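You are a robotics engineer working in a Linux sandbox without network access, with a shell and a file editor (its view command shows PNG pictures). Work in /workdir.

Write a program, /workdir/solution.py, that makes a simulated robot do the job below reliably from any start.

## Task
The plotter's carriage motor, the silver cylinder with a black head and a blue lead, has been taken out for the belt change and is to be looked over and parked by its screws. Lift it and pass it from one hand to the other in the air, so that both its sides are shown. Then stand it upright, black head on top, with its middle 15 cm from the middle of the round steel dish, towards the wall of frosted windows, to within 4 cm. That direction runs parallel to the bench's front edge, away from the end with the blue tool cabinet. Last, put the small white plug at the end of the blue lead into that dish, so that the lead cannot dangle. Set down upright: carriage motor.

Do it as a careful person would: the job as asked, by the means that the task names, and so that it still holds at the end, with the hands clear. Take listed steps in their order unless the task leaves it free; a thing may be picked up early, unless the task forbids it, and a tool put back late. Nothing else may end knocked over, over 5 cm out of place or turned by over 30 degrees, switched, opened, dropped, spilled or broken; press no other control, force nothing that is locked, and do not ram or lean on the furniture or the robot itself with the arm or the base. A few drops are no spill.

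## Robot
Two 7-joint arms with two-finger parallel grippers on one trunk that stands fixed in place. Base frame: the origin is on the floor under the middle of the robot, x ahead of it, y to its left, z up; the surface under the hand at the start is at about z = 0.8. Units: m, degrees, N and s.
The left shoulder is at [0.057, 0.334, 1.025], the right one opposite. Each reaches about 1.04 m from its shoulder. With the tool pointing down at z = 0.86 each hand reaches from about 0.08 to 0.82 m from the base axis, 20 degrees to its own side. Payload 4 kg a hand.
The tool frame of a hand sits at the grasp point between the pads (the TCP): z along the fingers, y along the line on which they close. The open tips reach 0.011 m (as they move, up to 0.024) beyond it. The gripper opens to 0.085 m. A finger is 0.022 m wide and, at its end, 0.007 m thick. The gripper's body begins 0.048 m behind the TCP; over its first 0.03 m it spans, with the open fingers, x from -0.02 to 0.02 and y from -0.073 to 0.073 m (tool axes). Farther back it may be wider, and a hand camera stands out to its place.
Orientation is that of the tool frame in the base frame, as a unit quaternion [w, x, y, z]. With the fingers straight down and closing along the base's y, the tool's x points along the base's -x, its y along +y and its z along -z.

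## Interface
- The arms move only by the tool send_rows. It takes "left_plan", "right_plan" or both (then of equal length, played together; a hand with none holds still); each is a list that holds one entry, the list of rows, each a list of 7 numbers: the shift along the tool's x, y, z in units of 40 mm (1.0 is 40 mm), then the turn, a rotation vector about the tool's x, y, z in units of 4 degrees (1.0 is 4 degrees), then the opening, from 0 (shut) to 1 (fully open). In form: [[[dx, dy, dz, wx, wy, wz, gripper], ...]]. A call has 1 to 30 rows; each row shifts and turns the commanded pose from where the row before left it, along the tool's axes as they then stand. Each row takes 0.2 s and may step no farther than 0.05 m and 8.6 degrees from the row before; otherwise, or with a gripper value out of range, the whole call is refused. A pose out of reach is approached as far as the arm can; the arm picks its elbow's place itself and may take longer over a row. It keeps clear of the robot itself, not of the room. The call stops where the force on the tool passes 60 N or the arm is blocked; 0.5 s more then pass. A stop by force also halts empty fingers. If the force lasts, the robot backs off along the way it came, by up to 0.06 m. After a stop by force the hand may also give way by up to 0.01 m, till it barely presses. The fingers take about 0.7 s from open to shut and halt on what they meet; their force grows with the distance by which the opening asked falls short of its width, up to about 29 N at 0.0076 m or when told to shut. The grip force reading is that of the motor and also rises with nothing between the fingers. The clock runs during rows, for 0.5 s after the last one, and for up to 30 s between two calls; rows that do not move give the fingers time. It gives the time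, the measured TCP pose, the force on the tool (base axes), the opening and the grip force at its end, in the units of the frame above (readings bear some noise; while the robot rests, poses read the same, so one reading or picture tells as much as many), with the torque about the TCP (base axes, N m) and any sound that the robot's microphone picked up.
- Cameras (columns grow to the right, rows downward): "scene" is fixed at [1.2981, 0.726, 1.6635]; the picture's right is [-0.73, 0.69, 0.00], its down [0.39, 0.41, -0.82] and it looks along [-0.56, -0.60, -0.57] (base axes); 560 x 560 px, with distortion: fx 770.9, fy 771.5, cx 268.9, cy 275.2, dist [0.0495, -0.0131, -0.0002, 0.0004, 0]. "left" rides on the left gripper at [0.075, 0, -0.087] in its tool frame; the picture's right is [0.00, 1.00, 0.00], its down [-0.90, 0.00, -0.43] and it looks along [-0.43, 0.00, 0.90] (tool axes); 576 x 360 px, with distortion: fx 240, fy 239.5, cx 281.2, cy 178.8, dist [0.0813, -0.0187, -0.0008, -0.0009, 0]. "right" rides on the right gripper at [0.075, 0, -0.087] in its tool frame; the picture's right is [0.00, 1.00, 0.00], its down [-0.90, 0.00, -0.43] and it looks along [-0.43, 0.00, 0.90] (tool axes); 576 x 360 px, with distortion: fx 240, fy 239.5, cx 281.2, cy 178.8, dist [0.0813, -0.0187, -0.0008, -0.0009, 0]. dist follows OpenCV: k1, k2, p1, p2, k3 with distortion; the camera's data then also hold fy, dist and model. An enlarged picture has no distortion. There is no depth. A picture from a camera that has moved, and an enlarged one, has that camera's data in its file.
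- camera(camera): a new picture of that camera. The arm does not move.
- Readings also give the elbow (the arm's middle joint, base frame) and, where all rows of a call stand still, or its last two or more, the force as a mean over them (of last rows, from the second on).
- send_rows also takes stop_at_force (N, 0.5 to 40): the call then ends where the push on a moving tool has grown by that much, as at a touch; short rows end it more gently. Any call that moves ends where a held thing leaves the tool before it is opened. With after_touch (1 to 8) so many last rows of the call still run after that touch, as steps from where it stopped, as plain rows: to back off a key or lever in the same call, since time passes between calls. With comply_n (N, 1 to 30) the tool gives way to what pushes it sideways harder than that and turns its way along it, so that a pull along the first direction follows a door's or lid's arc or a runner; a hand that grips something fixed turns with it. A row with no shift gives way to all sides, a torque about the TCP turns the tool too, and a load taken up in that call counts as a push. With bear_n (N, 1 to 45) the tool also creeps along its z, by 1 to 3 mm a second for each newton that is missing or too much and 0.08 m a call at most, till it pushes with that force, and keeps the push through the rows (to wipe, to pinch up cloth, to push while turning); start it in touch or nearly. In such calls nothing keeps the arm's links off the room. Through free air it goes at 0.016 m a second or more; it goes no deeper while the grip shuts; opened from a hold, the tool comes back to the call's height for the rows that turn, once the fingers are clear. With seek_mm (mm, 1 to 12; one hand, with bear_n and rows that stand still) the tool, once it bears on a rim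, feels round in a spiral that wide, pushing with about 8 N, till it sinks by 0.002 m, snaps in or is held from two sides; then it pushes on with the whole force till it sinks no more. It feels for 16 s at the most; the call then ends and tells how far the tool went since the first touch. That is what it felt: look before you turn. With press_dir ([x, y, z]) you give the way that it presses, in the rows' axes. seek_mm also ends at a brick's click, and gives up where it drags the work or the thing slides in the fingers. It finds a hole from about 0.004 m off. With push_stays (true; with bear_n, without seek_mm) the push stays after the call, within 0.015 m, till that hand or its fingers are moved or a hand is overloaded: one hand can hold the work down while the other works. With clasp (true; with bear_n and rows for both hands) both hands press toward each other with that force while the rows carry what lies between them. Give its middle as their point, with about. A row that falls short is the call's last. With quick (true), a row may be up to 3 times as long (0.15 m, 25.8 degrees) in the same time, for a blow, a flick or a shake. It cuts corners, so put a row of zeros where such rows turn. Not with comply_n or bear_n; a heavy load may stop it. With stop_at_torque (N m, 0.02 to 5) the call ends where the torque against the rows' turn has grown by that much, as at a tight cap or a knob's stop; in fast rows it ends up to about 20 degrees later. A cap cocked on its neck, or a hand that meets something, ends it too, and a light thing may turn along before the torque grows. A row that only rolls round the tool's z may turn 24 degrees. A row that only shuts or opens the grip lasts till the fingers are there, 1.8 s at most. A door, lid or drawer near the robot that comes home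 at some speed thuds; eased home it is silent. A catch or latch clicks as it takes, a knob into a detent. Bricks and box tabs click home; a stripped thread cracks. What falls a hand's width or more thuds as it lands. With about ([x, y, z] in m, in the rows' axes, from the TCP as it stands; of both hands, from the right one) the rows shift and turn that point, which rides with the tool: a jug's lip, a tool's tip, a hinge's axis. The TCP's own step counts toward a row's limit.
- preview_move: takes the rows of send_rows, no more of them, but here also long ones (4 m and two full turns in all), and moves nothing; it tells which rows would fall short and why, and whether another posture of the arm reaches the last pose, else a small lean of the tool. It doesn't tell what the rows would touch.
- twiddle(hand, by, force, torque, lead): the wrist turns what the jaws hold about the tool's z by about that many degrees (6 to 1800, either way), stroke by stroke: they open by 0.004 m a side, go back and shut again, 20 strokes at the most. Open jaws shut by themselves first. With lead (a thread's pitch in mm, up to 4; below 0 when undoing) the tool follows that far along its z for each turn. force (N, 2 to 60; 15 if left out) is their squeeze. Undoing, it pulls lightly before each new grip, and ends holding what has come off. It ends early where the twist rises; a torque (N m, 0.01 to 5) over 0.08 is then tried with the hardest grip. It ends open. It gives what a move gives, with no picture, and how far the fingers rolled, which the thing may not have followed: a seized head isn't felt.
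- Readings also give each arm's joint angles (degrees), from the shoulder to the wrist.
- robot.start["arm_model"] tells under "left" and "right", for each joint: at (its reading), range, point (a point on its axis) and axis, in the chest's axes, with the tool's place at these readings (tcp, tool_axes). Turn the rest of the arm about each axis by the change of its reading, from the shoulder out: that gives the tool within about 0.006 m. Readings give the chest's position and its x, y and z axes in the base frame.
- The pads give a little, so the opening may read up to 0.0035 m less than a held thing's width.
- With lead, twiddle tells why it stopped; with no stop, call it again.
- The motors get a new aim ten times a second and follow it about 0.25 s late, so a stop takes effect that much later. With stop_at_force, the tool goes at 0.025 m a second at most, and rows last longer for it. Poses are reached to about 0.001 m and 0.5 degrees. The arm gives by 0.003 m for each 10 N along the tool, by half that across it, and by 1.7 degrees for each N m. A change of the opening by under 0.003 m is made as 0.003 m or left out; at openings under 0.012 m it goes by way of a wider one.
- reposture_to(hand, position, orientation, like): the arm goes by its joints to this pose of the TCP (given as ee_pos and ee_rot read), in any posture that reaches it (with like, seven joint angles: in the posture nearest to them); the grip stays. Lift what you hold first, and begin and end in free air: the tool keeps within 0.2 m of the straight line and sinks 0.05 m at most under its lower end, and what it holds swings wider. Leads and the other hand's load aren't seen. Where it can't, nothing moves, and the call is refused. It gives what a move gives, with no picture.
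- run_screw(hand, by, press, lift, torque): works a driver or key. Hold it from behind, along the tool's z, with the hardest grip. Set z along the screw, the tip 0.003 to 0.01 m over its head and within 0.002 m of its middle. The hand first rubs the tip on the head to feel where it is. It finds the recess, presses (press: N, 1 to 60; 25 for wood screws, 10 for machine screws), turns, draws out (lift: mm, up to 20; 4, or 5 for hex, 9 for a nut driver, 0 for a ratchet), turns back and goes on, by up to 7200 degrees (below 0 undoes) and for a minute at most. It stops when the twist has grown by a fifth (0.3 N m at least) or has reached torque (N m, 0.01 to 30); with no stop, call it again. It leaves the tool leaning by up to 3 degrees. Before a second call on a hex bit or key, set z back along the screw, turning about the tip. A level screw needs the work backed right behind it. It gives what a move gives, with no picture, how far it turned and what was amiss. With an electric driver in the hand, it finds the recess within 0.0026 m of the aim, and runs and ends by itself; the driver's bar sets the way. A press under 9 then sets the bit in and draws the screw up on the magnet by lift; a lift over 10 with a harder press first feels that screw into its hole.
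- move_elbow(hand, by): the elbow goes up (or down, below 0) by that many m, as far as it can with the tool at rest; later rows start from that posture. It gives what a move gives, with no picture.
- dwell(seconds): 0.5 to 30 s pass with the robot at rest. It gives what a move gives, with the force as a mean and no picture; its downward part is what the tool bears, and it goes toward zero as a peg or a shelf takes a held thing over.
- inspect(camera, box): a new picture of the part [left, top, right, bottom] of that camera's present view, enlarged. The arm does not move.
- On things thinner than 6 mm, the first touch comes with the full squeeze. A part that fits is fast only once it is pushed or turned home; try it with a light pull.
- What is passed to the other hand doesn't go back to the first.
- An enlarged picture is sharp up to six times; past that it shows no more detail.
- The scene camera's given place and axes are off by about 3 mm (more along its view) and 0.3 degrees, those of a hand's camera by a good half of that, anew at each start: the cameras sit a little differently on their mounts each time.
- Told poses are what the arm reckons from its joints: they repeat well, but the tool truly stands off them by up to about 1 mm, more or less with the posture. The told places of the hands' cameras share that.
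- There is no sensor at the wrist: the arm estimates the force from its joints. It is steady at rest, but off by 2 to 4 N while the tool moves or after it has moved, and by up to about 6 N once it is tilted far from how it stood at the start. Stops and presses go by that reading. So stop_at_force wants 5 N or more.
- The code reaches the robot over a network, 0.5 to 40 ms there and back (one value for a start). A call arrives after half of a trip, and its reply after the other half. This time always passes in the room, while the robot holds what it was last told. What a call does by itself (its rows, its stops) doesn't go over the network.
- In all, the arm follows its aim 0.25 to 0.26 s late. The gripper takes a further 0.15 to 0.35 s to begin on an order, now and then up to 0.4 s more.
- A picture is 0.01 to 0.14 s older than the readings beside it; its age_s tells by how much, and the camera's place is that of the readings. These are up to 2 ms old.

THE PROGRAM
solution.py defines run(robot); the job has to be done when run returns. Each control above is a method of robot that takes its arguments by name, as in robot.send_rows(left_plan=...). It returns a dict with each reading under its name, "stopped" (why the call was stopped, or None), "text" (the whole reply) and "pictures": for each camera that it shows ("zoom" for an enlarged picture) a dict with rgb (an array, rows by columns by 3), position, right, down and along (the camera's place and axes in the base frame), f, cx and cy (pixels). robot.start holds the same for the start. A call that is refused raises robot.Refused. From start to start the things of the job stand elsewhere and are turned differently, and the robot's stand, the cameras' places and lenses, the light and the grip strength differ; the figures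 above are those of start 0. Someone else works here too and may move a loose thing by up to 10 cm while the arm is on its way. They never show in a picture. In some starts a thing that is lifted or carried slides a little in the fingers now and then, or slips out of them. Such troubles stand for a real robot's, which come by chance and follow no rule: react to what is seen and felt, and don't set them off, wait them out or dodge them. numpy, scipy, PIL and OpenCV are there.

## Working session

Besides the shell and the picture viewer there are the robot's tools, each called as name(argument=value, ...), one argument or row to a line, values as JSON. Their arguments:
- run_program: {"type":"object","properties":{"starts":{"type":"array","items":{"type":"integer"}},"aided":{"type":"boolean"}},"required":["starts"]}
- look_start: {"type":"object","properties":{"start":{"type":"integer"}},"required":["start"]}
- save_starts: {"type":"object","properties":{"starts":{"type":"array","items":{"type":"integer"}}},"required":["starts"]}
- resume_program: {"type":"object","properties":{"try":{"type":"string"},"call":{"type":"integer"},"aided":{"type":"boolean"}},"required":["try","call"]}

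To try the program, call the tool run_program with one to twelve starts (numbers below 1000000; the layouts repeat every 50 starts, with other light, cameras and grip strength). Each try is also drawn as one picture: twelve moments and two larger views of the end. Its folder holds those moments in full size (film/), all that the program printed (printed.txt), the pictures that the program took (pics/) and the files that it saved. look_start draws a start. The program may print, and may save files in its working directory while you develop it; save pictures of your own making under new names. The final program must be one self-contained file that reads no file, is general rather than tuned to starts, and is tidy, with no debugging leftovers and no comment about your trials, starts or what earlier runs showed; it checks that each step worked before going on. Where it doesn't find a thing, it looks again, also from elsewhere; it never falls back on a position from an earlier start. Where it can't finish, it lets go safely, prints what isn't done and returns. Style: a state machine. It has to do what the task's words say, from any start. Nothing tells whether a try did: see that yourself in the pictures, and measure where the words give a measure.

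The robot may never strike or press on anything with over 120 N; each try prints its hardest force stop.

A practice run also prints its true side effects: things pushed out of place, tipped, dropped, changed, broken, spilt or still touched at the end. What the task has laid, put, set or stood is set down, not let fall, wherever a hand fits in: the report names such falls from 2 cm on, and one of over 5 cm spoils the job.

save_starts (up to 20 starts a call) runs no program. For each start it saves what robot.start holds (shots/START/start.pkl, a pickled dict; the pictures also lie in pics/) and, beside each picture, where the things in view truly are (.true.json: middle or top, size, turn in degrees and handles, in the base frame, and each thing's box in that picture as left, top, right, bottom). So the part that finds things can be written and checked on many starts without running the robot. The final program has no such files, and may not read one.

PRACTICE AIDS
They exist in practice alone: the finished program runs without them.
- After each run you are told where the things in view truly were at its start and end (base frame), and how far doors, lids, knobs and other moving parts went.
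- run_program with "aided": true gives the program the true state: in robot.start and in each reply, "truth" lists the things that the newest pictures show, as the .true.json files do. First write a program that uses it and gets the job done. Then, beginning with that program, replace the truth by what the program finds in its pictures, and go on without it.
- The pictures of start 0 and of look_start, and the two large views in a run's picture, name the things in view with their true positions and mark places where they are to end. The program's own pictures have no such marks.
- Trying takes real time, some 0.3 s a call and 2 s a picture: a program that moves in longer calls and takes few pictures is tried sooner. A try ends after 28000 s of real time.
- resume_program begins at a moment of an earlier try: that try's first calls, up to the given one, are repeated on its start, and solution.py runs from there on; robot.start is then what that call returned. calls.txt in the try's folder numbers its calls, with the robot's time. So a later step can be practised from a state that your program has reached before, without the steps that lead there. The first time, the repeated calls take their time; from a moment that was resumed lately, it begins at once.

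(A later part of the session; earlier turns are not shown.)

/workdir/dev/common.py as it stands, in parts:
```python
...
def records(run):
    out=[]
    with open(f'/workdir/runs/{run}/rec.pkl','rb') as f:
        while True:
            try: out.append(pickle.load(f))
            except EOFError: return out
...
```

run_program(
  starts=[26,27,17,8,33,34,35,36],
  aided=true,
)

```text
start 26: the program ran to its end; ended at 256 s after 161 calls; force stops 0; side effects: none; picture: runs/019_start26/film.png
truly, at the start (base frame, m): carriage motor middle [0.699, 0.03, 0.859], turned 64.0 degrees; service bench top [0.72, 0.02, 0.8], turned -90.0 degrees; motor lead plug middle [0.779, -0.16, 0.806], turned -116.0 degrees; steel parts dish middle [0.58, -0.13, 0.813], turned -90.0 degrees; cover screw middle [0.57, -0.133, 0.807], turned -135.0 degrees; cover screw middle [0.59, -0.149, 0.807], turned 100.0 degrees; cover screw middle [0.589, -0.108, 0.807], turned -130.0 degrees; star screwdriver middle [0.534, -0.4, 0.813], turned -90.0 degrees; foam swab middle [0.695, -0.292, 0.806], turned -87.0 degrees; rear mount screw middle [0.674, 0.016, 0.908], turned 64.0 degrees; motor lead middle [0.682, -0.088, 0.803]; motor pulley middle [0.708, 0.014, 0.92], turned to -0.0 degrees (shut 0.0, open 360.0); tension spring middle [0.671, 0.059, 0.912], turned 64.0 degrees; right mount screw middle [0.709, 0.034, 0.908], turned 64.0 degrees; felt oiler middle [0.678, -0.455, 0.807], turned -87.0 degrees; right bench drawer middle [0.559, -0.401, 0.691], slid to 0.0 (shut 0.0, open 0.33)
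truly, at the end (base frame, m): carriage motor middle [0.574, 0.017, 0.859], turned 134.0 degrees; service bench top [0.72, 0.02, 0.8], turned -90.0 degrees; motor lead plug middle [0.606, -0.134, 0.814], turned -158.0 degrees; steel parts dish middle [0.58, -0.13, 0.813], turned -90.0 degrees; star screwdriver middle [0.534, -0.4, 0.813], turned -90.0 degrees
truly, parts that move: motor pulley turns from 0 (shut) to 360 (open) degrees: -0 at the start, -0 to -0 on the way, -0 at the end; right bench drawer slides from 0 (shut) to 330 (open) mm: 0 at the start, 0 to 0 on the way, 0 at the end; volts dial turns from 0 (shut) to 240 (open) degrees: 0 at the start, 0 to 0 on the way, 0 at the end; middle bench drawer slides from 0 (shut) to 330 (open) mm: 0 at the start, 0 to 0 on the way, 0 at the end; tester power switch turns from -12 (shut) to 12 (open) degrees: -12 at the start, -12 to -12 on the way, -12 at the end
s fm cm pm sm s fp lp s f t256

start 27: the program ran to its end; ended at 268 s after 158 calls; force stops 0; side effects: none; picture: runs/019_start27/film.png
truly, at the start (base frame, m): carriage motor middle [0.729, -0.022, 0.859], turned -90.0 degrees; service bench top [0.67, 0.07, 0.8], turned -90.0 degrees; motor lead plug middle [0.572, 0.112, 0.806], turned 90.0 degrees; steel parts dish middle [0.53, -0.08, 0.813], turned -90.0 degrees; cover screw middle [0.52, -0.083, 0.807], turned -135.0 degrees; cover screw middle [0.54, -0.099, 0.807], turned 100.0 degrees; cover screw middle [0.539, -0.058, 0.807], turned -130.0 degrees; star screwdriver middle [0.484, -0.35, 0.813], turned -90.0 degrees; foam swab middle [0.645, -0.242, 0.806], turned -87.0 degrees; motor pulley middle [0.714, -0.012, 0.92], turned to -0.0 degrees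 (shut 0.0, open 360.0); left mount screw middle [0.708, 0.01, 0.908], turned -90.0 degrees; sponge middle [0.685, 0.35, 0.816]; felt oiler middle [0.628, -0.405, 0.807], turned -87.0 degrees; tension spring middle [0.767, -0.036, 0.912], turned -90.0 degrees; rear mount screw middle [0.745, 0.002, 0.908], turned -90.0 degrees; motor lead middle [0.691, 0.091, 0.803]
truly, at the end (base frame, m): carriage motor middle [0.536, 0.073, 0.859], turned -16.0 degrees; service bench top [0.67, 0.07, 0.8], turned -90.0 degrees; motor lead plug middle [0.516, -0.061, 0.823], turned -163.0 degrees; steel parts dish middle [0.53, -0.08, 0.813], turned -90.0 degrees; star screwdriver middle [0.484, -0.35, 0.813], turned -90.0 degrees; felt oiler middle [0.628, -0.405, 0.807], turned -87.0 degrees
truly, parts that move: motor pulley turns from 0 (shut) to 360 (open) degrees: -0 at the start, -0 to -0 on the way, -0 at the end; volts dial turns from 0 (shut) to 240 (open) degrees: 0 at the start, 0 to 0 on the way, 0 at the end; middle bench drawer slides from 0 (shut) to 330 (open) mm: 0 at the start, 0 to 0 on the way, 0 at the end; tester power switch turns from -12 (shut) to 12 (open) degrees: -12 at the start, -12 to -12 on the way, -12 at the end; left bench drawer slides from 0 (shut) to 330 (open) mm: 0 at the start, 0 to 0 on the way, 0 at the end
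s fm cm pm sm s fp lp s f t268

start 17: the program ran to its end; ended at 257 s after 159 calls; force stops 0; side effects: none; picture: runs/019_start17/film.png
truly, at the start (base frame, m): carriage motor middle [0.794, -0.049, 0.859], turned 173.0 degrees; service bench top [0.72, 0.07, 0.8], turned -90.0 degrees; motor lead plug middle [0.948, 0.089, 0.806], turned -7.0 degrees; steel parts dish middle [0.58, -0.08, 0.813], turned -90.0 degrees; cover screw middle [0.57, -0.083, 0.807], turned -135.0 degrees; cover screw middle [0.59, -0.099, 0.807], turned 100.0 degrees; star screwdriver middle [0.534, -0.35, 0.813], turned -90.0 degrees; cover screw middle [0.589, -0.058, 0.807], turned -130.0 degrees; sponge middle [0.735, 0.35, 0.816]; foam swab middle [0.695, -0.242, 0.806], turned -87.0 degrees; tension spring middle [0.776, -0.085, 0.912], turned 173.0 degrees; middle bench drawer middle [0.56, 0.07, 0.691], slid to 0.0 (shut 0.0, open 0.33); left bench drawer middle [0.56, 0.491, 0.691], slid to 0.0 (shut 0.0, open 0.33); felt oiler middle [0.678, -0.405, 0.807], turned -87.0 degrees; right mount screw middle [0.787, -0.04, 0.908], turned 173.0 degrees; right bench drawer middle [0.56, -0.351, 0.691], slid to 0.0 (shut 0.0, open 0.33)
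truly, at the end (base frame, m): carriage motor middle [0.57, 0.064, 0.859], turned 149.0 degrees; service bench top [0.72, 0.07, 0.8], turned -90.0 degrees; motor lead plug middle [0.605, -0.086, 0.815], turned -150.0 degrees; steel parts dish middle [0.577, -0.081, 0.813], turned -87.0 degrees; star screwdriver middle [0.534, -0.35, 0.813], turned -90.0 degrees
truly, parts that move: middle bench drawer slides from 0 (shut) to 330 (open) mm: 0 at the start, 0 to 0 on the way, 0 at the end; left bench drawer slides from 0 (shut) to 330 (open) mm: 0 at the start, 0 to 0 on the way, 0 at the end; right bench drawer slides from 0 (shut) to 330 (open) mm: 0 at the start, 0 to 0 on the way, 0 at the end; motor pulley turns from 0 (shut) to 360 (open) degrees: -0 at the start, -0 to -0 on the way, -0 at the end; volts dial turns from 0 (shut) to 240 (open) degrees: 0 at the start, 0 to 0 on the way, 0 at the end; tester power switch turns from -12 (shut) to 12 (open) degrees: -12 at the start, -12 to -12 on the way, -12 at the end
s fm cm pm sm s fp lp s f t257

start 8: the program ran to its end; ended at 802 s after 508 calls; force stops 0; side effects: none; picture: runs/019_start8/film.png
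truly, at the start (base frame, m): carriage motor middle [0.853, 0.1, 0.859], turned 70.0 degrees; service bench top [0.77, 0.07, 0.8], turned -90.0 degrees; motor lead plug middle [0.799, 0.175, 0.806], turned 90.0 degrees; steel parts dish middle [0.63, -0.08, 0.813], turned -90.0 degrees; cover screw middle [0.62, -0.083, 0.807], turned -135.0 degrees; cover screw middle [0.64, -0.099, 0.807], turned 100.0 degrees; cover screw middle [0.639, -0.058, 0.807], turned -130.0 degrees; tension spring middle [0.821, 0.126, 0.912], turned 70.0 degrees; sponge middle [0.785, 0.35, 0.816]; rear mount screw middle [0.829, 0.083, 0.908], turned 70.0 degrees; middle bench drawer middle [0.61, 0.07, 0.691], slid to 0.0 (shut 0.0, open 0.33); star screwdriver middle [0.584, -0.35, 0.813], turned -90.0 degrees; right mount screw middle [0.863, 0.105, 0.908], turned 70.0 degrees; left bench drawer middle [0.61, 0.491, 0.691], slid to 0.0 (shut 0.0, open 0.33); motor pulley middle [0.863, 0.085, 0.92], turned to -0.0 degrees (shut 0.0, open 360.0)
truly, at the end (base frame, m): carriage motor middle [0.621, 0.065, 0.862], turned 150.0 degrees; service bench top [0.77, 0.07, 0.8], turned -90.0 degrees; motor lead plug middle [0.661, -0.092, 0.814], turned -144.0 degrees; steel parts dish middle [0.63, -0.08, 0.813], turned -90.0 degrees; star screwdriver middle [0.584, -0.35, 0.813], turned -90.0 degrees
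truly, parts that move: middle bench drawer slides from 0 (shut) to 330 (open) mm: 0 at the start, 0 to 0 on the way, 0 at the end; left bench drawer slides from 0 (shut) to 330 (open) mm: 0 at the start, 0 to 0 on the way, 0 at the end; motor pulley turns from 0 (shut) to 360 (open) degrees: -0 at the start, -0 to -0 on the way, 0 at the end; tester power switch turns from -12 (shut) to 12 (open) degrees: -12 at the start, -12 to -12 on the way, -12 at the end; volts dial turns from 0 (shut) to 240 (open) degrees: 0 at the start, 0 to 0 on the way, 0 at the end; right bench drawer slides from 0 (shut) to 330 (open) mm: 0 at the start, 0 to 0 on the way, 0 at the end
s fm cm sm s fm cm pm sm s fm cm sm s fm cm sm s fm cm sm s fm cm sm s fm cm sm s fp lp s f t802

start 33: the program ran to its end; ended at 265 s after 158 calls; force stops 0; side effects: none; picture: runs/019_start33/film.png
truly, at the start (base frame, m): carriage motor middle [0.8, -0.031, 0.859], turned -163.0 degrees; service bench top [0.77, -0.03, 0.8], turned -90.0 degrees; motor lead plug middle [0.885, 0.157, 0.806], turned 17.0 degrees; steel parts dish middle [0.63, -0.18, 0.813], turned -90.0 degrees; cover screw middle [0.62, -0.183, 0.807], turned -135.0 degrees; cover screw middle [0.64, -0.199, 0.807], turned 100.0 degrees; cover screw middle [0.639, -0.158, 0.807], turned -130.0 degrees; star screwdriver middle [0.584, -0.45, 0.813], turned -90.0 degrees; foam swab middle [0.745, -0.343, 0.806], turned -87.0 degrees; tension spring middle [0.798, -0.071, 0.912], turned -163.0 degrees; felt oiler middle [0.728, -0.505, 0.807], turned -87.0 degrees
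truly, at the end (base frame, m): carriage motor middle [0.622, -0.034, 0.859], turned 149.0 degrees; service bench top [0.77, -0.03, 0.8], turned -90.0 degrees; motor lead plug middle [0.618, -0.2, 0.811], turned -163.0 degrees; steel parts dish middle [0.63, -0.18, 0.813], turned -90.0 degrees; star screwdriver middle [0.584, -0.45, 0.813], turned -90.0 degrees
truly, parts that move: motor pulley turns from 0 (shut) to 360 (open) degrees: -0 at the start, -0 to -0 on the way, -0 at the end; volts dial turns from 0 (shut) to 240 (open) degrees: 0 at the start, 0 to 0 on the way, 0 at the end; tester power switch turns from -12 (shut) to 12 (open) degrees: -12 at the start, -12 to -12 on the way, -12 at the end; middle bench drawer slides from 0 (shut) to 330 (open) mm: 0 at the start, 0 to 0 on the way, 0 at the end; right bench drawer slides from 0 (shut) to 330 (open) mm: 0 at the start, 0 to 0 on the way, 0 at the end
s fm cm pm sm s fp lp s f t265

start 34: the program ran to its end; ended at 251 s after 159 calls; force stops 0; side effects: none; picture: runs/019_start34/film.png
truly, at the start (base frame, m): carriage motor middle [0.719, 0.038, 0.859], turned -135.0 degrees; service bench top [0.72, 0.07, 0.8], turned -90.0 degrees; motor lead plug middle [0.706, 0.243, 0.806], turned 44.0 degrees; steel parts dish middle [0.58, -0.08, 0.813], turned -90.0 degrees; cover screw middle [0.57, -0.083, 0.807], turned -135.0 degrees; cover screw middle [0.59, -0.099, 0.807], turned 100.0 degrees; cover screw middle [0.589, -0.058, 0.807], turned -130.0 degrees; tension spring middle [0.736, 0.001, 0.912], turned -135.0 degrees; motor pulley middle [0.716, 0.055, 0.92], turned to -0.0 degrees (shut 0.0, open 360.0); star screwdriver middle [0.534, -0.35, 0.813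], turned -90.0 degrees; left mount screw middle [0.727, 0.075, 0.908], turned -135.0 degrees; rear mount screw middle [0.748, 0.043, 0.908], turned -135.0 degrees; foam swab middle [0.695, -0.242, 0.806], turned -87.0 degrees; middle bench drawer middle [0.56, 0.07, 0.691], slid to 0.0 (shut 0.0, open 0.33); felt oiler middle [0.678, -0.405, 0.807], turned -87.0 degrees; right bench drawer middle [0.56, -0.351, 0.691], slid to 0.0 (shut 0.0, open 0.33)
truly, at the end (base frame, m): carriage motor middle [0.572, 0.066, 0.859], turned 148.0 degrees; service bench top [0.72, 0.07, 0.8], turned -90.0 degrees; motor lead plug middle [0.607, -0.081, 0.814], turned -159.0 degrees; steel parts dish middle [0.58, -0.08, 0.813], turned -90.0 degrees; star screwdriver middle [0.534, -0.35, 0.813], turned -90.0 degrees
truly, parts that move: motor pulley turns from 0 (shut) to 360 (open) degrees: -0 at the start, -0 to -0 on the way, 0 at the end; middle bench drawer slides from 0 (shut) to 330 (open) mm: 0 at the start, 0 to 0 on the way, 0 at the end; right bench drawer slides from 0 (shut) to 330 (open) mm: 0 at the start, 0 to 0 on the way, 0 at the end; volts dial turns from 0 (shut) to 240 (open) degrees: 0 at the start, 0 to 0 on the way, 0 at the end; tester power switch turns from -12 (shut) to 12 (open) degrees: -12 at the start, -12 to -12 on the way, -12 at the end
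s fm cm pm sm s fp lp s f t251

start 35: the program ran to its end; ended at 258 s after 160 calls; force stops 0; side effects: none; picture: runs/019_start35/film.png
truly, at the start (base frame, m): carriage motor middle [0.819, 0.026, 0.859], turned 93.0 degrees; service bench top [0.72, 0.07, 0.8], turned -90.0 degrees; motor lead plug middle [0.749, 0.175, 0.806], turned 90.0 degrees; steel parts dish middle [0.58, -0.08, 0.813], turned -90.0 degrees; cover screw middle [0.57, -0.083, 0.807], turned -135.0 degrees; cover screw middle [0.59, -0.099, 0.807], turned 100.0 degrees; cover screw middle [0.589, -0.058, 0.807], turned -130.0 degrees; star screwdriver middle [0.534, -0.35, 0.813], turned -90.0 degrees; sponge middle [0.735, 0.35, 0.816]; tension spring middle [0.779, 0.037, 0.912], turned 93.0 degrees; foam swab middle [0.695, -0.242, 0.806], turned -87.0 degrees; middle bench drawer middle [0.56, 0.07, 0.691], slid to 0.0 (shut 0.0, open 0.33); rear mount screw middle [0.803, 0.001, 0.908], turned 93.0 degrees; right mount screw middle [0.826, 0.034, 0.908], turned 93.0 degrees; motor pulley middle [0.834, 0.017, 0.92], turned to -0.0 degrees (shut 0.0, open 360.0); felt oiler middle [0.678, -0.405, 0.807], turned -87.0 degrees
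truly, at the end (base frame, m): carriage motor middle [0.572, 0.067, 0.859], turned 150.0 degrees; service bench top [0.72, 0.07, 0.8], turned -90.0 degrees; motor lead plug middle [0.598, -0.078, 0.813], turned -45.0 degrees; steel parts dish middle [0.58, -0.08, 0.813], turned -90.0 degrees; star screwdriver middle [0.534, -0.35, 0.813], turned -90.0 degrees
truly, parts that move: middle bench drawer slides from 0 (shut) to 330 (open) mm: 0 at the start, 0 to 0 on the way, 0 at the end; motor pulley turns from 0 (shut) to 360 (open) degrees: -0 at the start, -0 to -0 on the way, -0 at the end; right bench drawer slides from 0 (shut) to 330 (open) mm: 0 at the start, 0 to 0 on the way, 0 at the end; volts dial turns from 0 (shut) to 240 (open) degrees: 0 at the start, 0 to 0 on the way, 0 at the end; tester power switch turns from -12 (shut) to 12 (open) degrees: -12 at the start, -12 to -12 on the way, -12 at the end
s fm cm pm sm s fp lp s f t258

start 36: the program ran to its end; ended at 263 s after 158 calls; force stops 0; side effects: none; picture: runs/019_start36/film.png
truly, at the start (base frame, m): carriage motor middle [0.749, -0.007, 0.859], turned -88.0 degrees; service bench top [0.72, 0.02, 0.8], turned -90.0 degrees; motor lead plug middle [0.589, 0.123, 0.806], turned 92.0 degrees; steel parts dish middle [0.58, -0.13, 0.813], turned -90.0 degrees; cover screw middle [0.57, -0.133, 0.807], turned -135.0 degrees; cover screw middle [0.59, -0.149, 0.807], turned 100.0 degrees; star screwdriver middle [0.534, -0.4, 0.813], turned -90.0 degrees; cover screw middle [0.589, -0.108, 0.807], turned -130.0 degrees; foam swab middle [0.695, -0.292, 0.806], turned -87.0 degrees; felt oiler middle [0.678, -0.455, 0.807], turned -87.0 degrees; motor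 pulley middle [0.734, 0.002, 0.92], turned to -0.0 degrees (shut 0.0, open 360.0); left mount screw middle [0.727, 0.024, 0.908], turned -88.0 degrees; tension spring middle [0.788, -0.019, 0.912], turned -88.0 degrees; right bench drawer middle [0.559, -0.401, 0.691], slid to 0.0 (shut 0.0, open 0.33); rear mount screw middle [0.765, 0.017, 0.908], turned -88.0 degrees
truly, at the end (base frame, m): carriage motor middle [0.582, 0.027, 0.859], turned -14.0 degrees; service bench top [0.72, 0.02, 0.8], turned -90.0 degrees; motor lead plug middle [0.573, -0.109, 0.813], turned -132.0 degrees; steel parts dish middle [0.58, -0.13, 0.813], turned -90.0 degrees; star screwdriver middle [0.534, -0.4, 0.813], turned -90.0 degrees; felt oiler middle [0.678, -0.455, 0.807], turned -87.0 degrees
truly, parts that move: motor pulley turns from 0 (shut) to 360 (open) degrees: -0 at the start, -0 to -0 on the way, 0 at the end; right bench drawer slides from 0 (shut) to 330 (open) mm: 0 at the start, 0 to 0 on the way, 0 at the end; volts dial turns from 0 (shut) to 240 (open) degrees: 0 at the start, 0 to 0 on the way, 0 at the end; middle bench drawer slides from 0 (shut) to 330 (open) mm: 0 at the start, 0 to 0 on the way, 0 at the end; tester power switch turns from -12 (shut) to 12 (open) degrees: -12 at the start, -12 to -12 on the way, -12 at the end; left bench drawer slides from 0 (shut) to 330 (open) mm: 0 at the start, 0 to 0 on the way, 0 at the end
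s fm cm pm sm s fp lp s f t263
```

```bash
cd /workdir; grep -h "POSTURE\|PREVIEW\|REFUSED\|other arm" runs/019_*/log.txt | cut -c1-220 | head -30; echo; grep -v "candidates\|fit_standing\|fit_resting\|fit_dish\|fit_held" runs/019_start8/log.txt | cut -c1-170; cat dev/show.py
```

```text
2.5 survey1 POSTURE left [-39, 31, -77, 83, 30, 89, 144] [0.2171, 0.469, 1.39]
26.4 survey1 POSTURE right [121, -20, 103, 91, -8, 51, 44] [0.1439, -0.445, 1.4211]
110.0 pass_motor1 REFUSED reposture_to it found no way there; nothing moved
115.1 pass_motor1 POSTURE left [107, -86, 10, 98, -119, -110, 175] [0.189, 0.7299, 1.0538]
119.8 stand_motor1 POSTURE left [107, -90, 10, 100, -119, -110, 175] [0.1881, 0.7311, 1.028]
133.1 survey2 POSTURE left [107, -90, 10, 100, -119, -110, 175] [0.1881, 0.7311, 1.028]
254.7 survey3 POSTURE left [3, -2, 75, 112, -26, 101, 140] [0.0511, 0.3411, 1.4449]
189.5 fetch_plug1 POSTURE left [16, 81, 5, 15, 136, -64, -111] [0.461, 0.2218, 1.0919]
194.3 lay_plug1 POSTURE left [16, 79, 7, 12, 136, -69, -115] [0.4589, 0.2228, 1.1059]
26.5 survey1 POSTURE right [129, -22, 112, 86, -8, 53, 46] [0.169, -0.4419, 1.416]
170.4 carry_motor2 POSTURE left [77, 56, 86, 84, -57, 14, 0] [0.1491, -0.0111, 1.255]
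442.0 fetch_motor5 REFUSED reposture_to it found no way there; nothing moved

28.2 survey1 -> FETCH_MOTOR cpu 6 w 0.0853 0.0853 true M [863, 85, 800] y70 t0 P [0.799, 0.175, 0.806] seen [864, 85, 800] y70 t0 foot 802.0
28.2 fetch_motor1   PLAN motor_pick 4.3 left az-69 p12
68.6 fetch_motor1 -> CARRY_MOTOR cpu 10 w 0.0476 0.0853 true M [847, 85, 876] y69 t12 P [0.798, 0.181, 0.808]
68.6 carry_motor1   PLAN route_to_pass None
68.6 carry_motor1   PLAN route_to_stand 4.1 end [679, 61, 900] y105 t0 lay-10 j[58, 61, -5, 77, -95, -92, 40]
80.2 carry_motor1 -> STAND_MOTOR cpu 1 w 0.0476 0.0853 true M [682, 62, 898] y102 t1 P [0.785, 0.067, 0.808]
80.2 stand_motor1   PLAN stand 2.7 end [639, 66, 800] y105 t0
87.9 stand_motor1 STOPPED send_rows stopped in row 7 (left hand): the force on the tool changed by as much as was asked; the commanded pose now li
95.8 stand_motor1 -> SURVEY cpu 1 w 0.0676 0.0853 true M [651, 68, 802] y103 t6 P [0.784, 0.063, 0.806]
125.1 survey2 -> FETCH_MOTOR cpu 5 w 0.0853 0.0853 true M [651, 68, 802] y103 t6 P [0.784, 0.063, 0.806] seen [647, 68, 802] y104 t5 foot 802.0
125.1 fetch_motor2   PLAN motor_pick 2.2 left az-160 p12
162.3 fetch_motor2 -> CARRY_MOTOR cpu 9 w 0.0481 0.0853 true M [651, 68, 903] y104 t6 P [0.789, 0.064, 0.806]
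162.3 carry_motor2   PLAN route_to_pass 0.9 end [630, 69, 900] y165 t0 lay-10 j[76, 44, 18, 127, -70, -60, 3] take z97 tilt167
170.4 carry_motor2 POSTURE left [77, 56, 86, 84, -57, 14, 0] [0.1491, -0.0111, 1.255]
175.5 carry_motor2 -> PASS_MOTOR cpu 1 w 0.0476 0.0853 true M [627, 71, 894] y163 t2 P [0.793, 0.03, 0.808]
212.6 pass_motor1 -> STAND_MOTOR cpu 1 w 0.0853 0.0592 true M [628, 71, 894] y163 t2 P [0.793, 0.03, 0.808]
212.6 stand_motor2   PLAN stand 0.1 end [638, 73, 800] y150 t0
222.4 stand_motor2 STOPPED send_rows stopped in row 8 (right hand): the force on the tool changed by as much as was asked; the commanded pose now l
229.9 stand_motor2 -> SURVEY cpu 1 w 0.0853 0.0795 true M [640, 71, 802] y144 t6 P [0.786, 0.022, 0.807]
255.0 survey3 -> FETCH_MOTOR cpu 6 w 0.0853 0.0853 true M [640, 71, 802] y144 t6 P [0.786, 0.022, 0.807] seen [638, 69, 803] y143 t6 foot 802.0
255.0 fetch_motor3   PLAN motor_pick 1.2 right az-160 p27
284.2 fetch_motor3 -> CARRY_MOTOR cpu 1 w 0.0853 0.0476 true M [640, 70, 902] y144 t6 P [0.788, 0.024, 0.807]
284.2 carry_motor3   PLAN route_to_stand 0.4 end [679, 61, 900] y165 t0 lay-10 j[47, 40, -11, 111, 115, 52, -146]
296.2 carry_motor3 -> STAND_MOTOR cpu 1 w 0.0853 0.0473 true M [680, 60, 890] y163 t1 P [0.806, 0.023, 0.808]
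296.2 stand_motor3   PLAN stand 0.1 end [639, 73, 800] y150 t0
304.1 stand_motor3 STOPPED send_rows stopped in row 6 (right hand): the force on the tool changed by as much as was asked; the commanded pose now l
312.3 stand_motor3 -> SURVEY cpu 1 w 0.0853 0.0676 true M [640, 73, 802] y151 t6 P [0.79, 0.011, 0.808]
343.7 survey4 -> FETCH_MOTOR cpu 6 w 0.0853 0.0853 true M [640, 73, 802] y151 t6 P [0.79, 0.011, 0.808] seen [639, 72, 803] y151 t6 foot 802.0
343.7 fetch_motor4   PLAN motor_pick 0.9 right az-160 p27
375.5 fetch_motor4 -> CARRY_MOTOR cpu 1 w 0.0853 0.0473 true M [639, 75, 902] y152 t7 P [0.791, 0.017, 0.807]
375.5 carry_motor4   PLAN route_to_stand 0.3 end [679, 60, 900] y165 t0 lay-10 j[42, 39, -15, 112, 117, 52, -144]
389.0 carry_motor4 -> STAND_MOTOR cpu 0 w 0.0853 0.0473 true M [680, 61, 891] y165 t1 P [0.767, 0.042, 0.809]
389.0 stand_motor4   PLAN stand 0.1 end [638, 73, 800] y150 t0
396.8 stand_motor4 STOPPED send_rows stopped in row 6 (right hand): the force on the tool changed by as much as was asked; the commanded pose now l
405.3 stand_motor4 -> SURVEY cpu 1 w 0.0853 0.0676 true M [639, 72, 802] y150 t6 P [0.762, 0.05, 0.806]
436.2 survey5 -> FETCH_MOTOR cpu 5 w 0.0853 0.0853 true M [639, 72, 802] y150 t6 P [0.762, 0.05, 0.806] seen [640, 73, 803] y151 t5 foot 802.0
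436.2 fetch_motor5   PLAN motor_pick 1.0 right az-160 p18
442.0 fetch_motor5 REFUSED reposture_to it found no way there; nothing moved
463.3 fetch_motor5 -> CARRY_MOTOR cpu 1 w 0.0853 0.0473 true M [635, 73, 873] y147 t11 P [0.736, 0.046, 0.807]
463.3 carry_motor5   PLAN route_to_stand 0.9 end [679, 61, 900] y180 t0 lay-10 j[21, 40, -26, 127, 156, 63, -157]
475.4 carry_motor5 -> STAND_MOTOR cpu 0 w 0.0853 0.0473 true M [678, 62, 897] y-178 t3 P [0.791, 0.018, 0.809]
475.4 stand_motor5   PLAN stand 0.5 end [639, 73, 800] y150 t0
484.3 stand_motor5 STOPPED send_rows stopped in row 7 (right hand): the force on the tool changed by as much as was asked; the commanded pose now l
487.0 stand_motor5 STOPPED send_rows stopped in row 5 (right hand): the held thing left the tool; the commanded pose is now the measured one
491.1 stand_motor5 -> SURVEY cpu 1 w 0.0853 0.0676 true M [638, 74, 803] y150 t0 P [0.781, 0.026, 0.808]
521.9 survey6 -> FETCH_MOTOR cpu 4 w 0.0853 0.0853 true M [638, 74, 803] y150 t0 P [0.781, 0.026, 0.808] seen [635, 73, 804] y151 t1 foot 802.0
521.9 fetch_motor6   PLAN motor_pick 1.0 right az-160 p18
555.7 fetch_motor6 -> CARRY_MOTOR cpu 1 w 0.0853 0.0473 true M [638, 76, 899] y150 t1 P [0.776, 0.025, 0.808]
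555.7 carry_motor6   PLAN route_to_stand 0.5 end [679, 60, 900] y150 t0 lay-10 j[57, 47, -8, 98, 99, 67, -143]
568.4 carry_motor6 -> STAND_MOTOR cpu 0 w 0.0853 0.0473 true M [680, 61, 899] y149 t0 P [0.782, 0.04, 0.809]
568.4 stand_motor6   PLAN stand 0.3 end [639, 73, 800] y150 t0
576.9 stand_motor6 STOPPED send_rows stopped in row 7 (right hand): the force on the tool changed by as much as was asked; the commanded pose now l
584.8 stand_motor6 -> SURVEY cpu 1 w 0.0853 0.0673 true M [636, 74, 804] y150 t10 P [0.78, 0.045, 0.806]
616.1 survey7 -> FETCH_MOTOR cpu 5 w 0.0853 0.0853 true M [636, 74, 804] y150 t10 P [0.78, 0.045, 0.806] seen [636, 71, 805] y147 t10 foot 802.0
616.1 fetch_motor7   PLAN motor_pick 1.2 right az-160 p27
645.7 fetch_motor7 -> CARRY_MOTOR cpu 1 w 0.0853 0.0476 true M [636, 71, 904] y146 t9 P [0.777, 0.045, 0.809]
645.7 carry_motor7   PLAN route_to_stand 0.4 end [679, 61, 900] y165 t0 lay-10 j[46, 40, -12, 112, 116, 53, -146]
657.8 carry_motor7 -> STAND_MOTOR cpu 1 w 0.0853 0.0476 true M [680, 61, 898] y164 t0 P [0.773, 0.029, 0.809]
657.8 stand_motor7   PLAN stand 0.2 end [638, 73, 800] y150 t0
665.8 stand_motor7 STOPPED send_rows stopped in row 7 (right hand): the force on the tool changed by as much as was asked; the commanded pose now l
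673.8 stand_motor7 -> SURVEY cpu 1 w 0.0853 0.0679 true M [638, 74, 803] y154 t1 P [0.771, 0.034, 0.806]
708.4 survey8    fit_plug 0.70 [772, 32, 800] y31 t0 err(1,-2,0 t0 y-88)
708.4 survey8    fit_plug 0.00 [771, 36, 800] y127 t0 err(0,2,0 t0 y7)
708.4 survey8 -> FETCH_PLUG cpu 6 w 0.0853 0.0853 true M [638, 74, 803] y154 t1 P [0.771, 0.034, 0.806] seen [637, 72, 803] y150 t1 foot 802.0
708.4 fetch_plug1   PLAN plug_pick 1.4 right az0 p60
724.1 fetch_plug1    fit_plug 0.65 [771, 34, 800] y30 t0 err(-0,0,0 t0 y-90)
727.1 fetch_plug1    fit_plug 0.67 [771, 34, 800] y23 t0 err(-0,0,0 t0 y-97)
733.2 fetch_plug1 -> LAY_PLUG cpu 1 w 0.0853 0.0119 true M [638, 74, 803] y154 t1 P [0.77, 0.034, 0.851]
733.2 lay_plug1   PLAN plug_trip 0.9 end [651, -80, 815] y-36 t0
750.2 lay_plug1 -> SURVEY cpu 1 w 0.0853 0.0209 true M [638, 74, 803] y154 t1 P [0.661, -0.092, 0.814]
782.6 survey9    fit_plug 0.00 [416, 58, 800] y97 t0 err(-245,150,-8 t0 y62)
782.6 survey9    fit_plug 0.00 [415, 44, 800] y93 t0 err(-246,136,-8 t0 y57)
785.2 survey9    fit_plug 0.00 [623, 44, 800] y49 t0 err(-38,136,-8 t0 y14)
785.2 survey9    fit_plug 0.00 [606, 48, 800] y108 t0 err(-55,140,-8 t0 y72)
787.7 survey9    fit_plug 0.00 [420, -29, 800] y87 t0 err(-241,63,-8 t0 y51)
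787.7 survey9    fit_plug 0.00 [419, -22, 800] y91 t0 err(-242,70,-8 t0 y55)
790.4 survey9    fit_plug 0.00 [419, 210, 800] y87 t0 err(-242,302,-8 t0 y52)
790.4 survey9    fit_plug 0.00 [416, 204, 800] y-84 t0 err(-245,296,-8 t0 y-120)
790.4 survey9 -> FINISH cpu 7 w 0.0853 0.0847 true M [638, 74, 803] y154 t1 P [0.661, -0.092, 0.814] seen [636, 72, 803] y150 t1 foot 802.0
801.6 finish1 -> None cpu 0 w 0.0853 0.0847 true M [638, 74, 803] y154 t1 P [0.661, -0.092, 0.814]
801.6 finish1 TRACE s fm cm sm s fm cm pm sm s fm cm sm s fm cm sm s fm cm sm s fm cm sm s fm cm sm s fp lp s f
from env import *
# usage: show.py cols scale run:tag:idx,idx ...
items=[]
for a in sys.argv[3:]:
    run,tag,idx=a.split(':');R=sel(records(run),tag)
    for i in (map(int,idx.split(',')) if idx else range(len(R))): items.append(('%s %s %d %s'%(run[4:],tag,i,R[i]['cam']),pic_of(R[i])['rgb'][:360] if R[i]['cam']!='scene' else cv2.resize(pic_of(R[i])['rgb'],(360,360))))
sheet(items,int(sys.argv[1]),float(sys.argv[2]))
```

View /workdir/runs/019_start8/film.png

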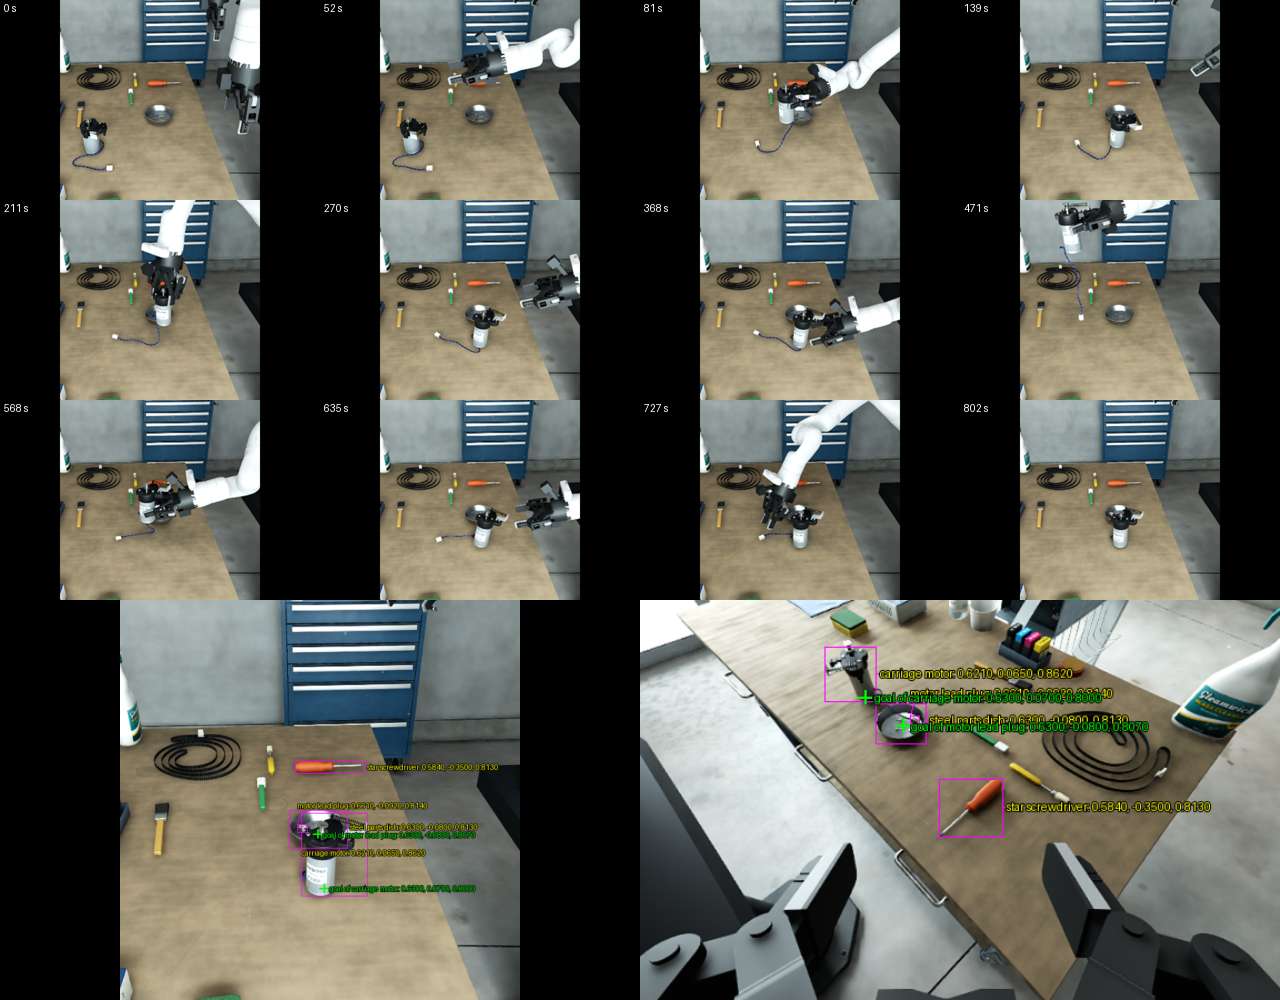

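```bash
cd /workdir/dev; cat > e13.py <<'E'
from env import *
R=records(sys.argv[1])
for i,r in enumerate(R): print(i,r['tag'],r['cam'],end=' | ')
E
python e13.py 019_start8 | fold -w 200 | head -40; sed -n 1,40p common.py
```

```text
0 start scene | 1 start right | 2 start left | 3 survey1 scene | 4 survey1 left | 5 survey1 right | 6 survey1 left | 7 survey1 right | 8 survey1 left | 9 survey1 right | 10 survey1 zoom | 11 survey1 z
oom | 12 survey1 zoom | 13 survey1 zoom | 14 fetch_motor1 zoom | 15 fetch_motor1 zoom | 16 fetch_motor1 zoom | 17 fetch_motor1 zoom | 18 fetch_motor1 zoom | 19 carry_motor1 zoom | 20 carry_motor1 zoom
 | 21 stand_motor1 zoom | 22 stand_motor1 zoom | 23 stand_motor1 scene | 24 stand_motor1 left | 25 stand_motor1 right | 26 stand_motor1 zoom | 27 stand_motor1 zoom | 28 survey2 scene | 29 survey2 left
 | 30 survey2 right | 31 survey2 left | 32 survey2 right | 33 survey2 left | 34 survey2 right | 35 survey2 zoom | 36 survey2 zoom | 37 survey2 zoom | 38 survey2 zoom | 39 fetch_motor2 zoom | 40 fetch_
motor2 zoom | 41 fetch_motor2 zoom | 42 fetch_motor2 zoom | 43 fetch_motor2 zoom | 44 carry_motor2 zoom | 45 carry_motor2 zoom | 46 pass_motor1 zoom | 47 pass_motor1 zoom | 48 pass_motor1 zoom | 49 pa
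ss_motor1 zoom | 50 pass_motor1 zoom | 51 pass_motor1 zoom | 52 stand_motor2 zoom | 53 stand_motor2 zoom | 54 stand_motor2 scene | 55 stand_motor2 left | 56 stand_motor2 right | 57 stand_motor2 zoom |
 58 stand_motor2 zoom | 59 survey3 scene | 60 survey3 left | 61 survey3 right | 62 survey3 left | 63 survey3 right | 64 survey3 left | 65 survey3 right | 66 survey3 zoom | 67 survey3 zoom | 68 survey3
 zoom | 69 survey3 zoom | 70 fetch_motor3 zoom | 71 fetch_motor3 zoom | 72 fetch_motor3 zoom | 73 fetch_motor3 zoom | 74 fetch_motor3 zoom | 75 carry_motor3 zoom | 76 carry_motor3 zoom | 77 stand_moto
r3 zoom | 78 stand_motor3 zoom | 79 stand_motor3 scene | 80 stand_motor3 left | 81 stand_motor3 right | 82 stand_motor3 zoom | 83 stand_motor3 zoom | 84 survey4 scene | 85 survey4 left | 86 survey4 ri
ght | 87 survey4 left | 88 survey4 right | 89 survey4 left | 90 survey4 right | 91 survey4 zoom | 92 survey4 zoom | 93 survey4 zoom | 94 survey4 zoom | 95 fetch_motor4 zoom | 96 fetch_motor4 zoom | 97
 fetch_motor4 zoom | 98 fetch_motor4 zoom | 99 fetch_motor4 zoom | 100 carry_motor4 zoom | 101 carry_motor4 zoom | 102 stand_motor4 zoom | 103 stand_motor4 zoom | 104 stand_motor4 scene | 105 stand_mo
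tor4 left | 106 stand_motor4 right | 107 stand_motor4 zoom | 108 stand_motor4 zoom | 109 survey5 scene | 110 survey5 left | 111 survey5 right | 112 survey5 left | 113 survey5 right | 114 survey5 left 
| 115 survey5 right | 116 survey5 zoom | 117 survey5 zoom | 118 survey5 zoom | 119 survey5 zoom | 120 fetch_motor5 zoom | 121 fetch_motor5 zoom | 122 fetch_motor5 zoom | 123 fetch_motor5 zoom | 124 fe
tch_motor5 zoom | 125 carry_motor5 zoom | 126 carry_motor5 zoom | 127 stand_motor5 zoom | 128 stand_motor5 zoom | 129 stand_motor5 scene | 130 stand_motor5 left | 131 stand_motor5 right | 132 stand_mo
tor5 zoom | 133 stand_motor5 zoom | 134 survey6 scene | 135 survey6 left | 136 survey6 right | 137 survey6 left | 138 survey6 right | 139 survey6 left | 140 survey6 right | 141 survey6 zoom | 142 surv
ey6 zoom | 143 survey6 zoom | 144 survey6 zoom | 145 fetch_motor6 zoom | 146 fetch_motor6 zoom | 147 fetch_motor6 zoom | 148 fetch_motor6 zoom | 149 fetch_motor6 zoom | 150 carry_motor6 zoom | 151 car
ry_motor6 zoom | 152 stand_motor6 zoom | 153 stand_motor6 zoom | 154 stand_motor6 scene | 155 stand_motor6 left | 156 stand_motor6 right | 157 stand_motor6 zoom | 158 stand_motor6 zoom | 159 survey7 s
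cene | 160 survey7 left | 161 survey7 right | 162 survey7 left | 163 survey7 right | 164 survey7 left | 165 survey7 right | 166 survey7 zoom | 167 survey7 zoom | 168 survey7 zoom | 169 survey7 zoom | 
170 fetch_motor7 zoom | 171 fetch_motor7 zoom | 172 fetch_motor7 zoom | 173 fetch_motor7 zoom | 174 fetch_motor7 zoom | 175 carry_motor7 zoom | 176 carry_motor7 zoom | 177 stand_motor7 zoom | 178 stan
d_motor7 zoom | 179 stand_motor7 scene | 180 stand_motor7 left | 181 stand_motor7 right | 182 stand_motor7 zoom | 183 stand_motor7 zoom | 184 survey8 scene | 185 survey8 left | 186 survey8 right | 187
 survey8 left | 188 survey8 right | 189 survey8 left | 190 survey8 right | 191 survey8 zoom | 192 survey8 zoom | 193 survey8 zoom | 194 survey8 zoom | 195 survey8 zoom | 196 survey8 zoom | 197 fetch_p
lug1 zoom | 198 fetch_plug1 zoom | 199 lay_plug1 scene | 200 lay_plug1 left | 201 lay_plug1 right | 202 survey9 scene | 203 survey9 left | 204 survey9 right | 205 survey9 left | 206 survey9 right | 20
7 survey9 left | 208 survey9 right | 209 survey9 zoom | 210 survey9 zoom | 211 survey9 zoom | 212 survey9 zoom | 213 survey9 zoom | 214 survey9 zoom | 215 survey9 zoom | 216 survey9 zoom | 217 survey9
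 zoom | 218 survey9 zoom | 219 survey9 zoom | 220 survey9 zoom | import pickle, json, numpy as np, cv2, glob, os
def load(s): return pickle.load(open(f'/workdir/shots/{s}/start.pkl','rb'))
def truth(s):
    out={}
    for c in ('scene','right','left'):
        for t in json.load(open(f'/workdir/shots/{s}/pics/000_{c}.true.json'))['things']:
            out.setdefault(t['name'],t)
    return out
def save(name,rgb): cv2.imwrite(f'/workdir/view/{name}.png',np.ascontiguousarray(rgb[...,::-1]))
def grid(ims,n):
    h=max(i.shape[0] for i in ims);w=max(i.shape[1] for i in ims)
    rows=(len(ims)+n-1)//n
    g=np.zeros((rows*h,n*w,3),np.uint8)
    for k,i in enumerate(ims):
        g[k//n*h:k//n*h+i.shape[0],k%n*w:k%n*w+i.shape[1]]=i
    return g
def records(run):
    out=[]
    with open(f'/workdir/runs/{run}/rec.pkl','rb') as f:
        while True:
            try: out.append(pickle.load(f))
            except EOFError: return out
def pic_of(r):
    p=dict(r['pic']);p['rgb']=cv2.imdecode(p['rgb'],1);return p
def sheet(items,n,scale=1.0,name='a'):
    ims=[]
    for label,im in items:
        im=cv2.resize(im,None,fx=scale,fy=scale,interpolation=cv2.INTER_AREA).copy();cv2.putText(im,label,(3,13),0,0.45,(255,255,0),1);ims.append(im)
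    save(name,grid(ims,n))
```

```bash
cd /workdir/dev; python show.py 3 0.8 019_start8:carry_motor1:1 019_start8:stand_motor1:1,6 019_start8:pass_motor1:1 019_start8:stand_motor2:1,6 019_start8:stand_motor3:1,6 019_start8:stand_motor5:6 019_start8:survey3:9,10 019_start8:survey8:10
```

```text
(no output)
```

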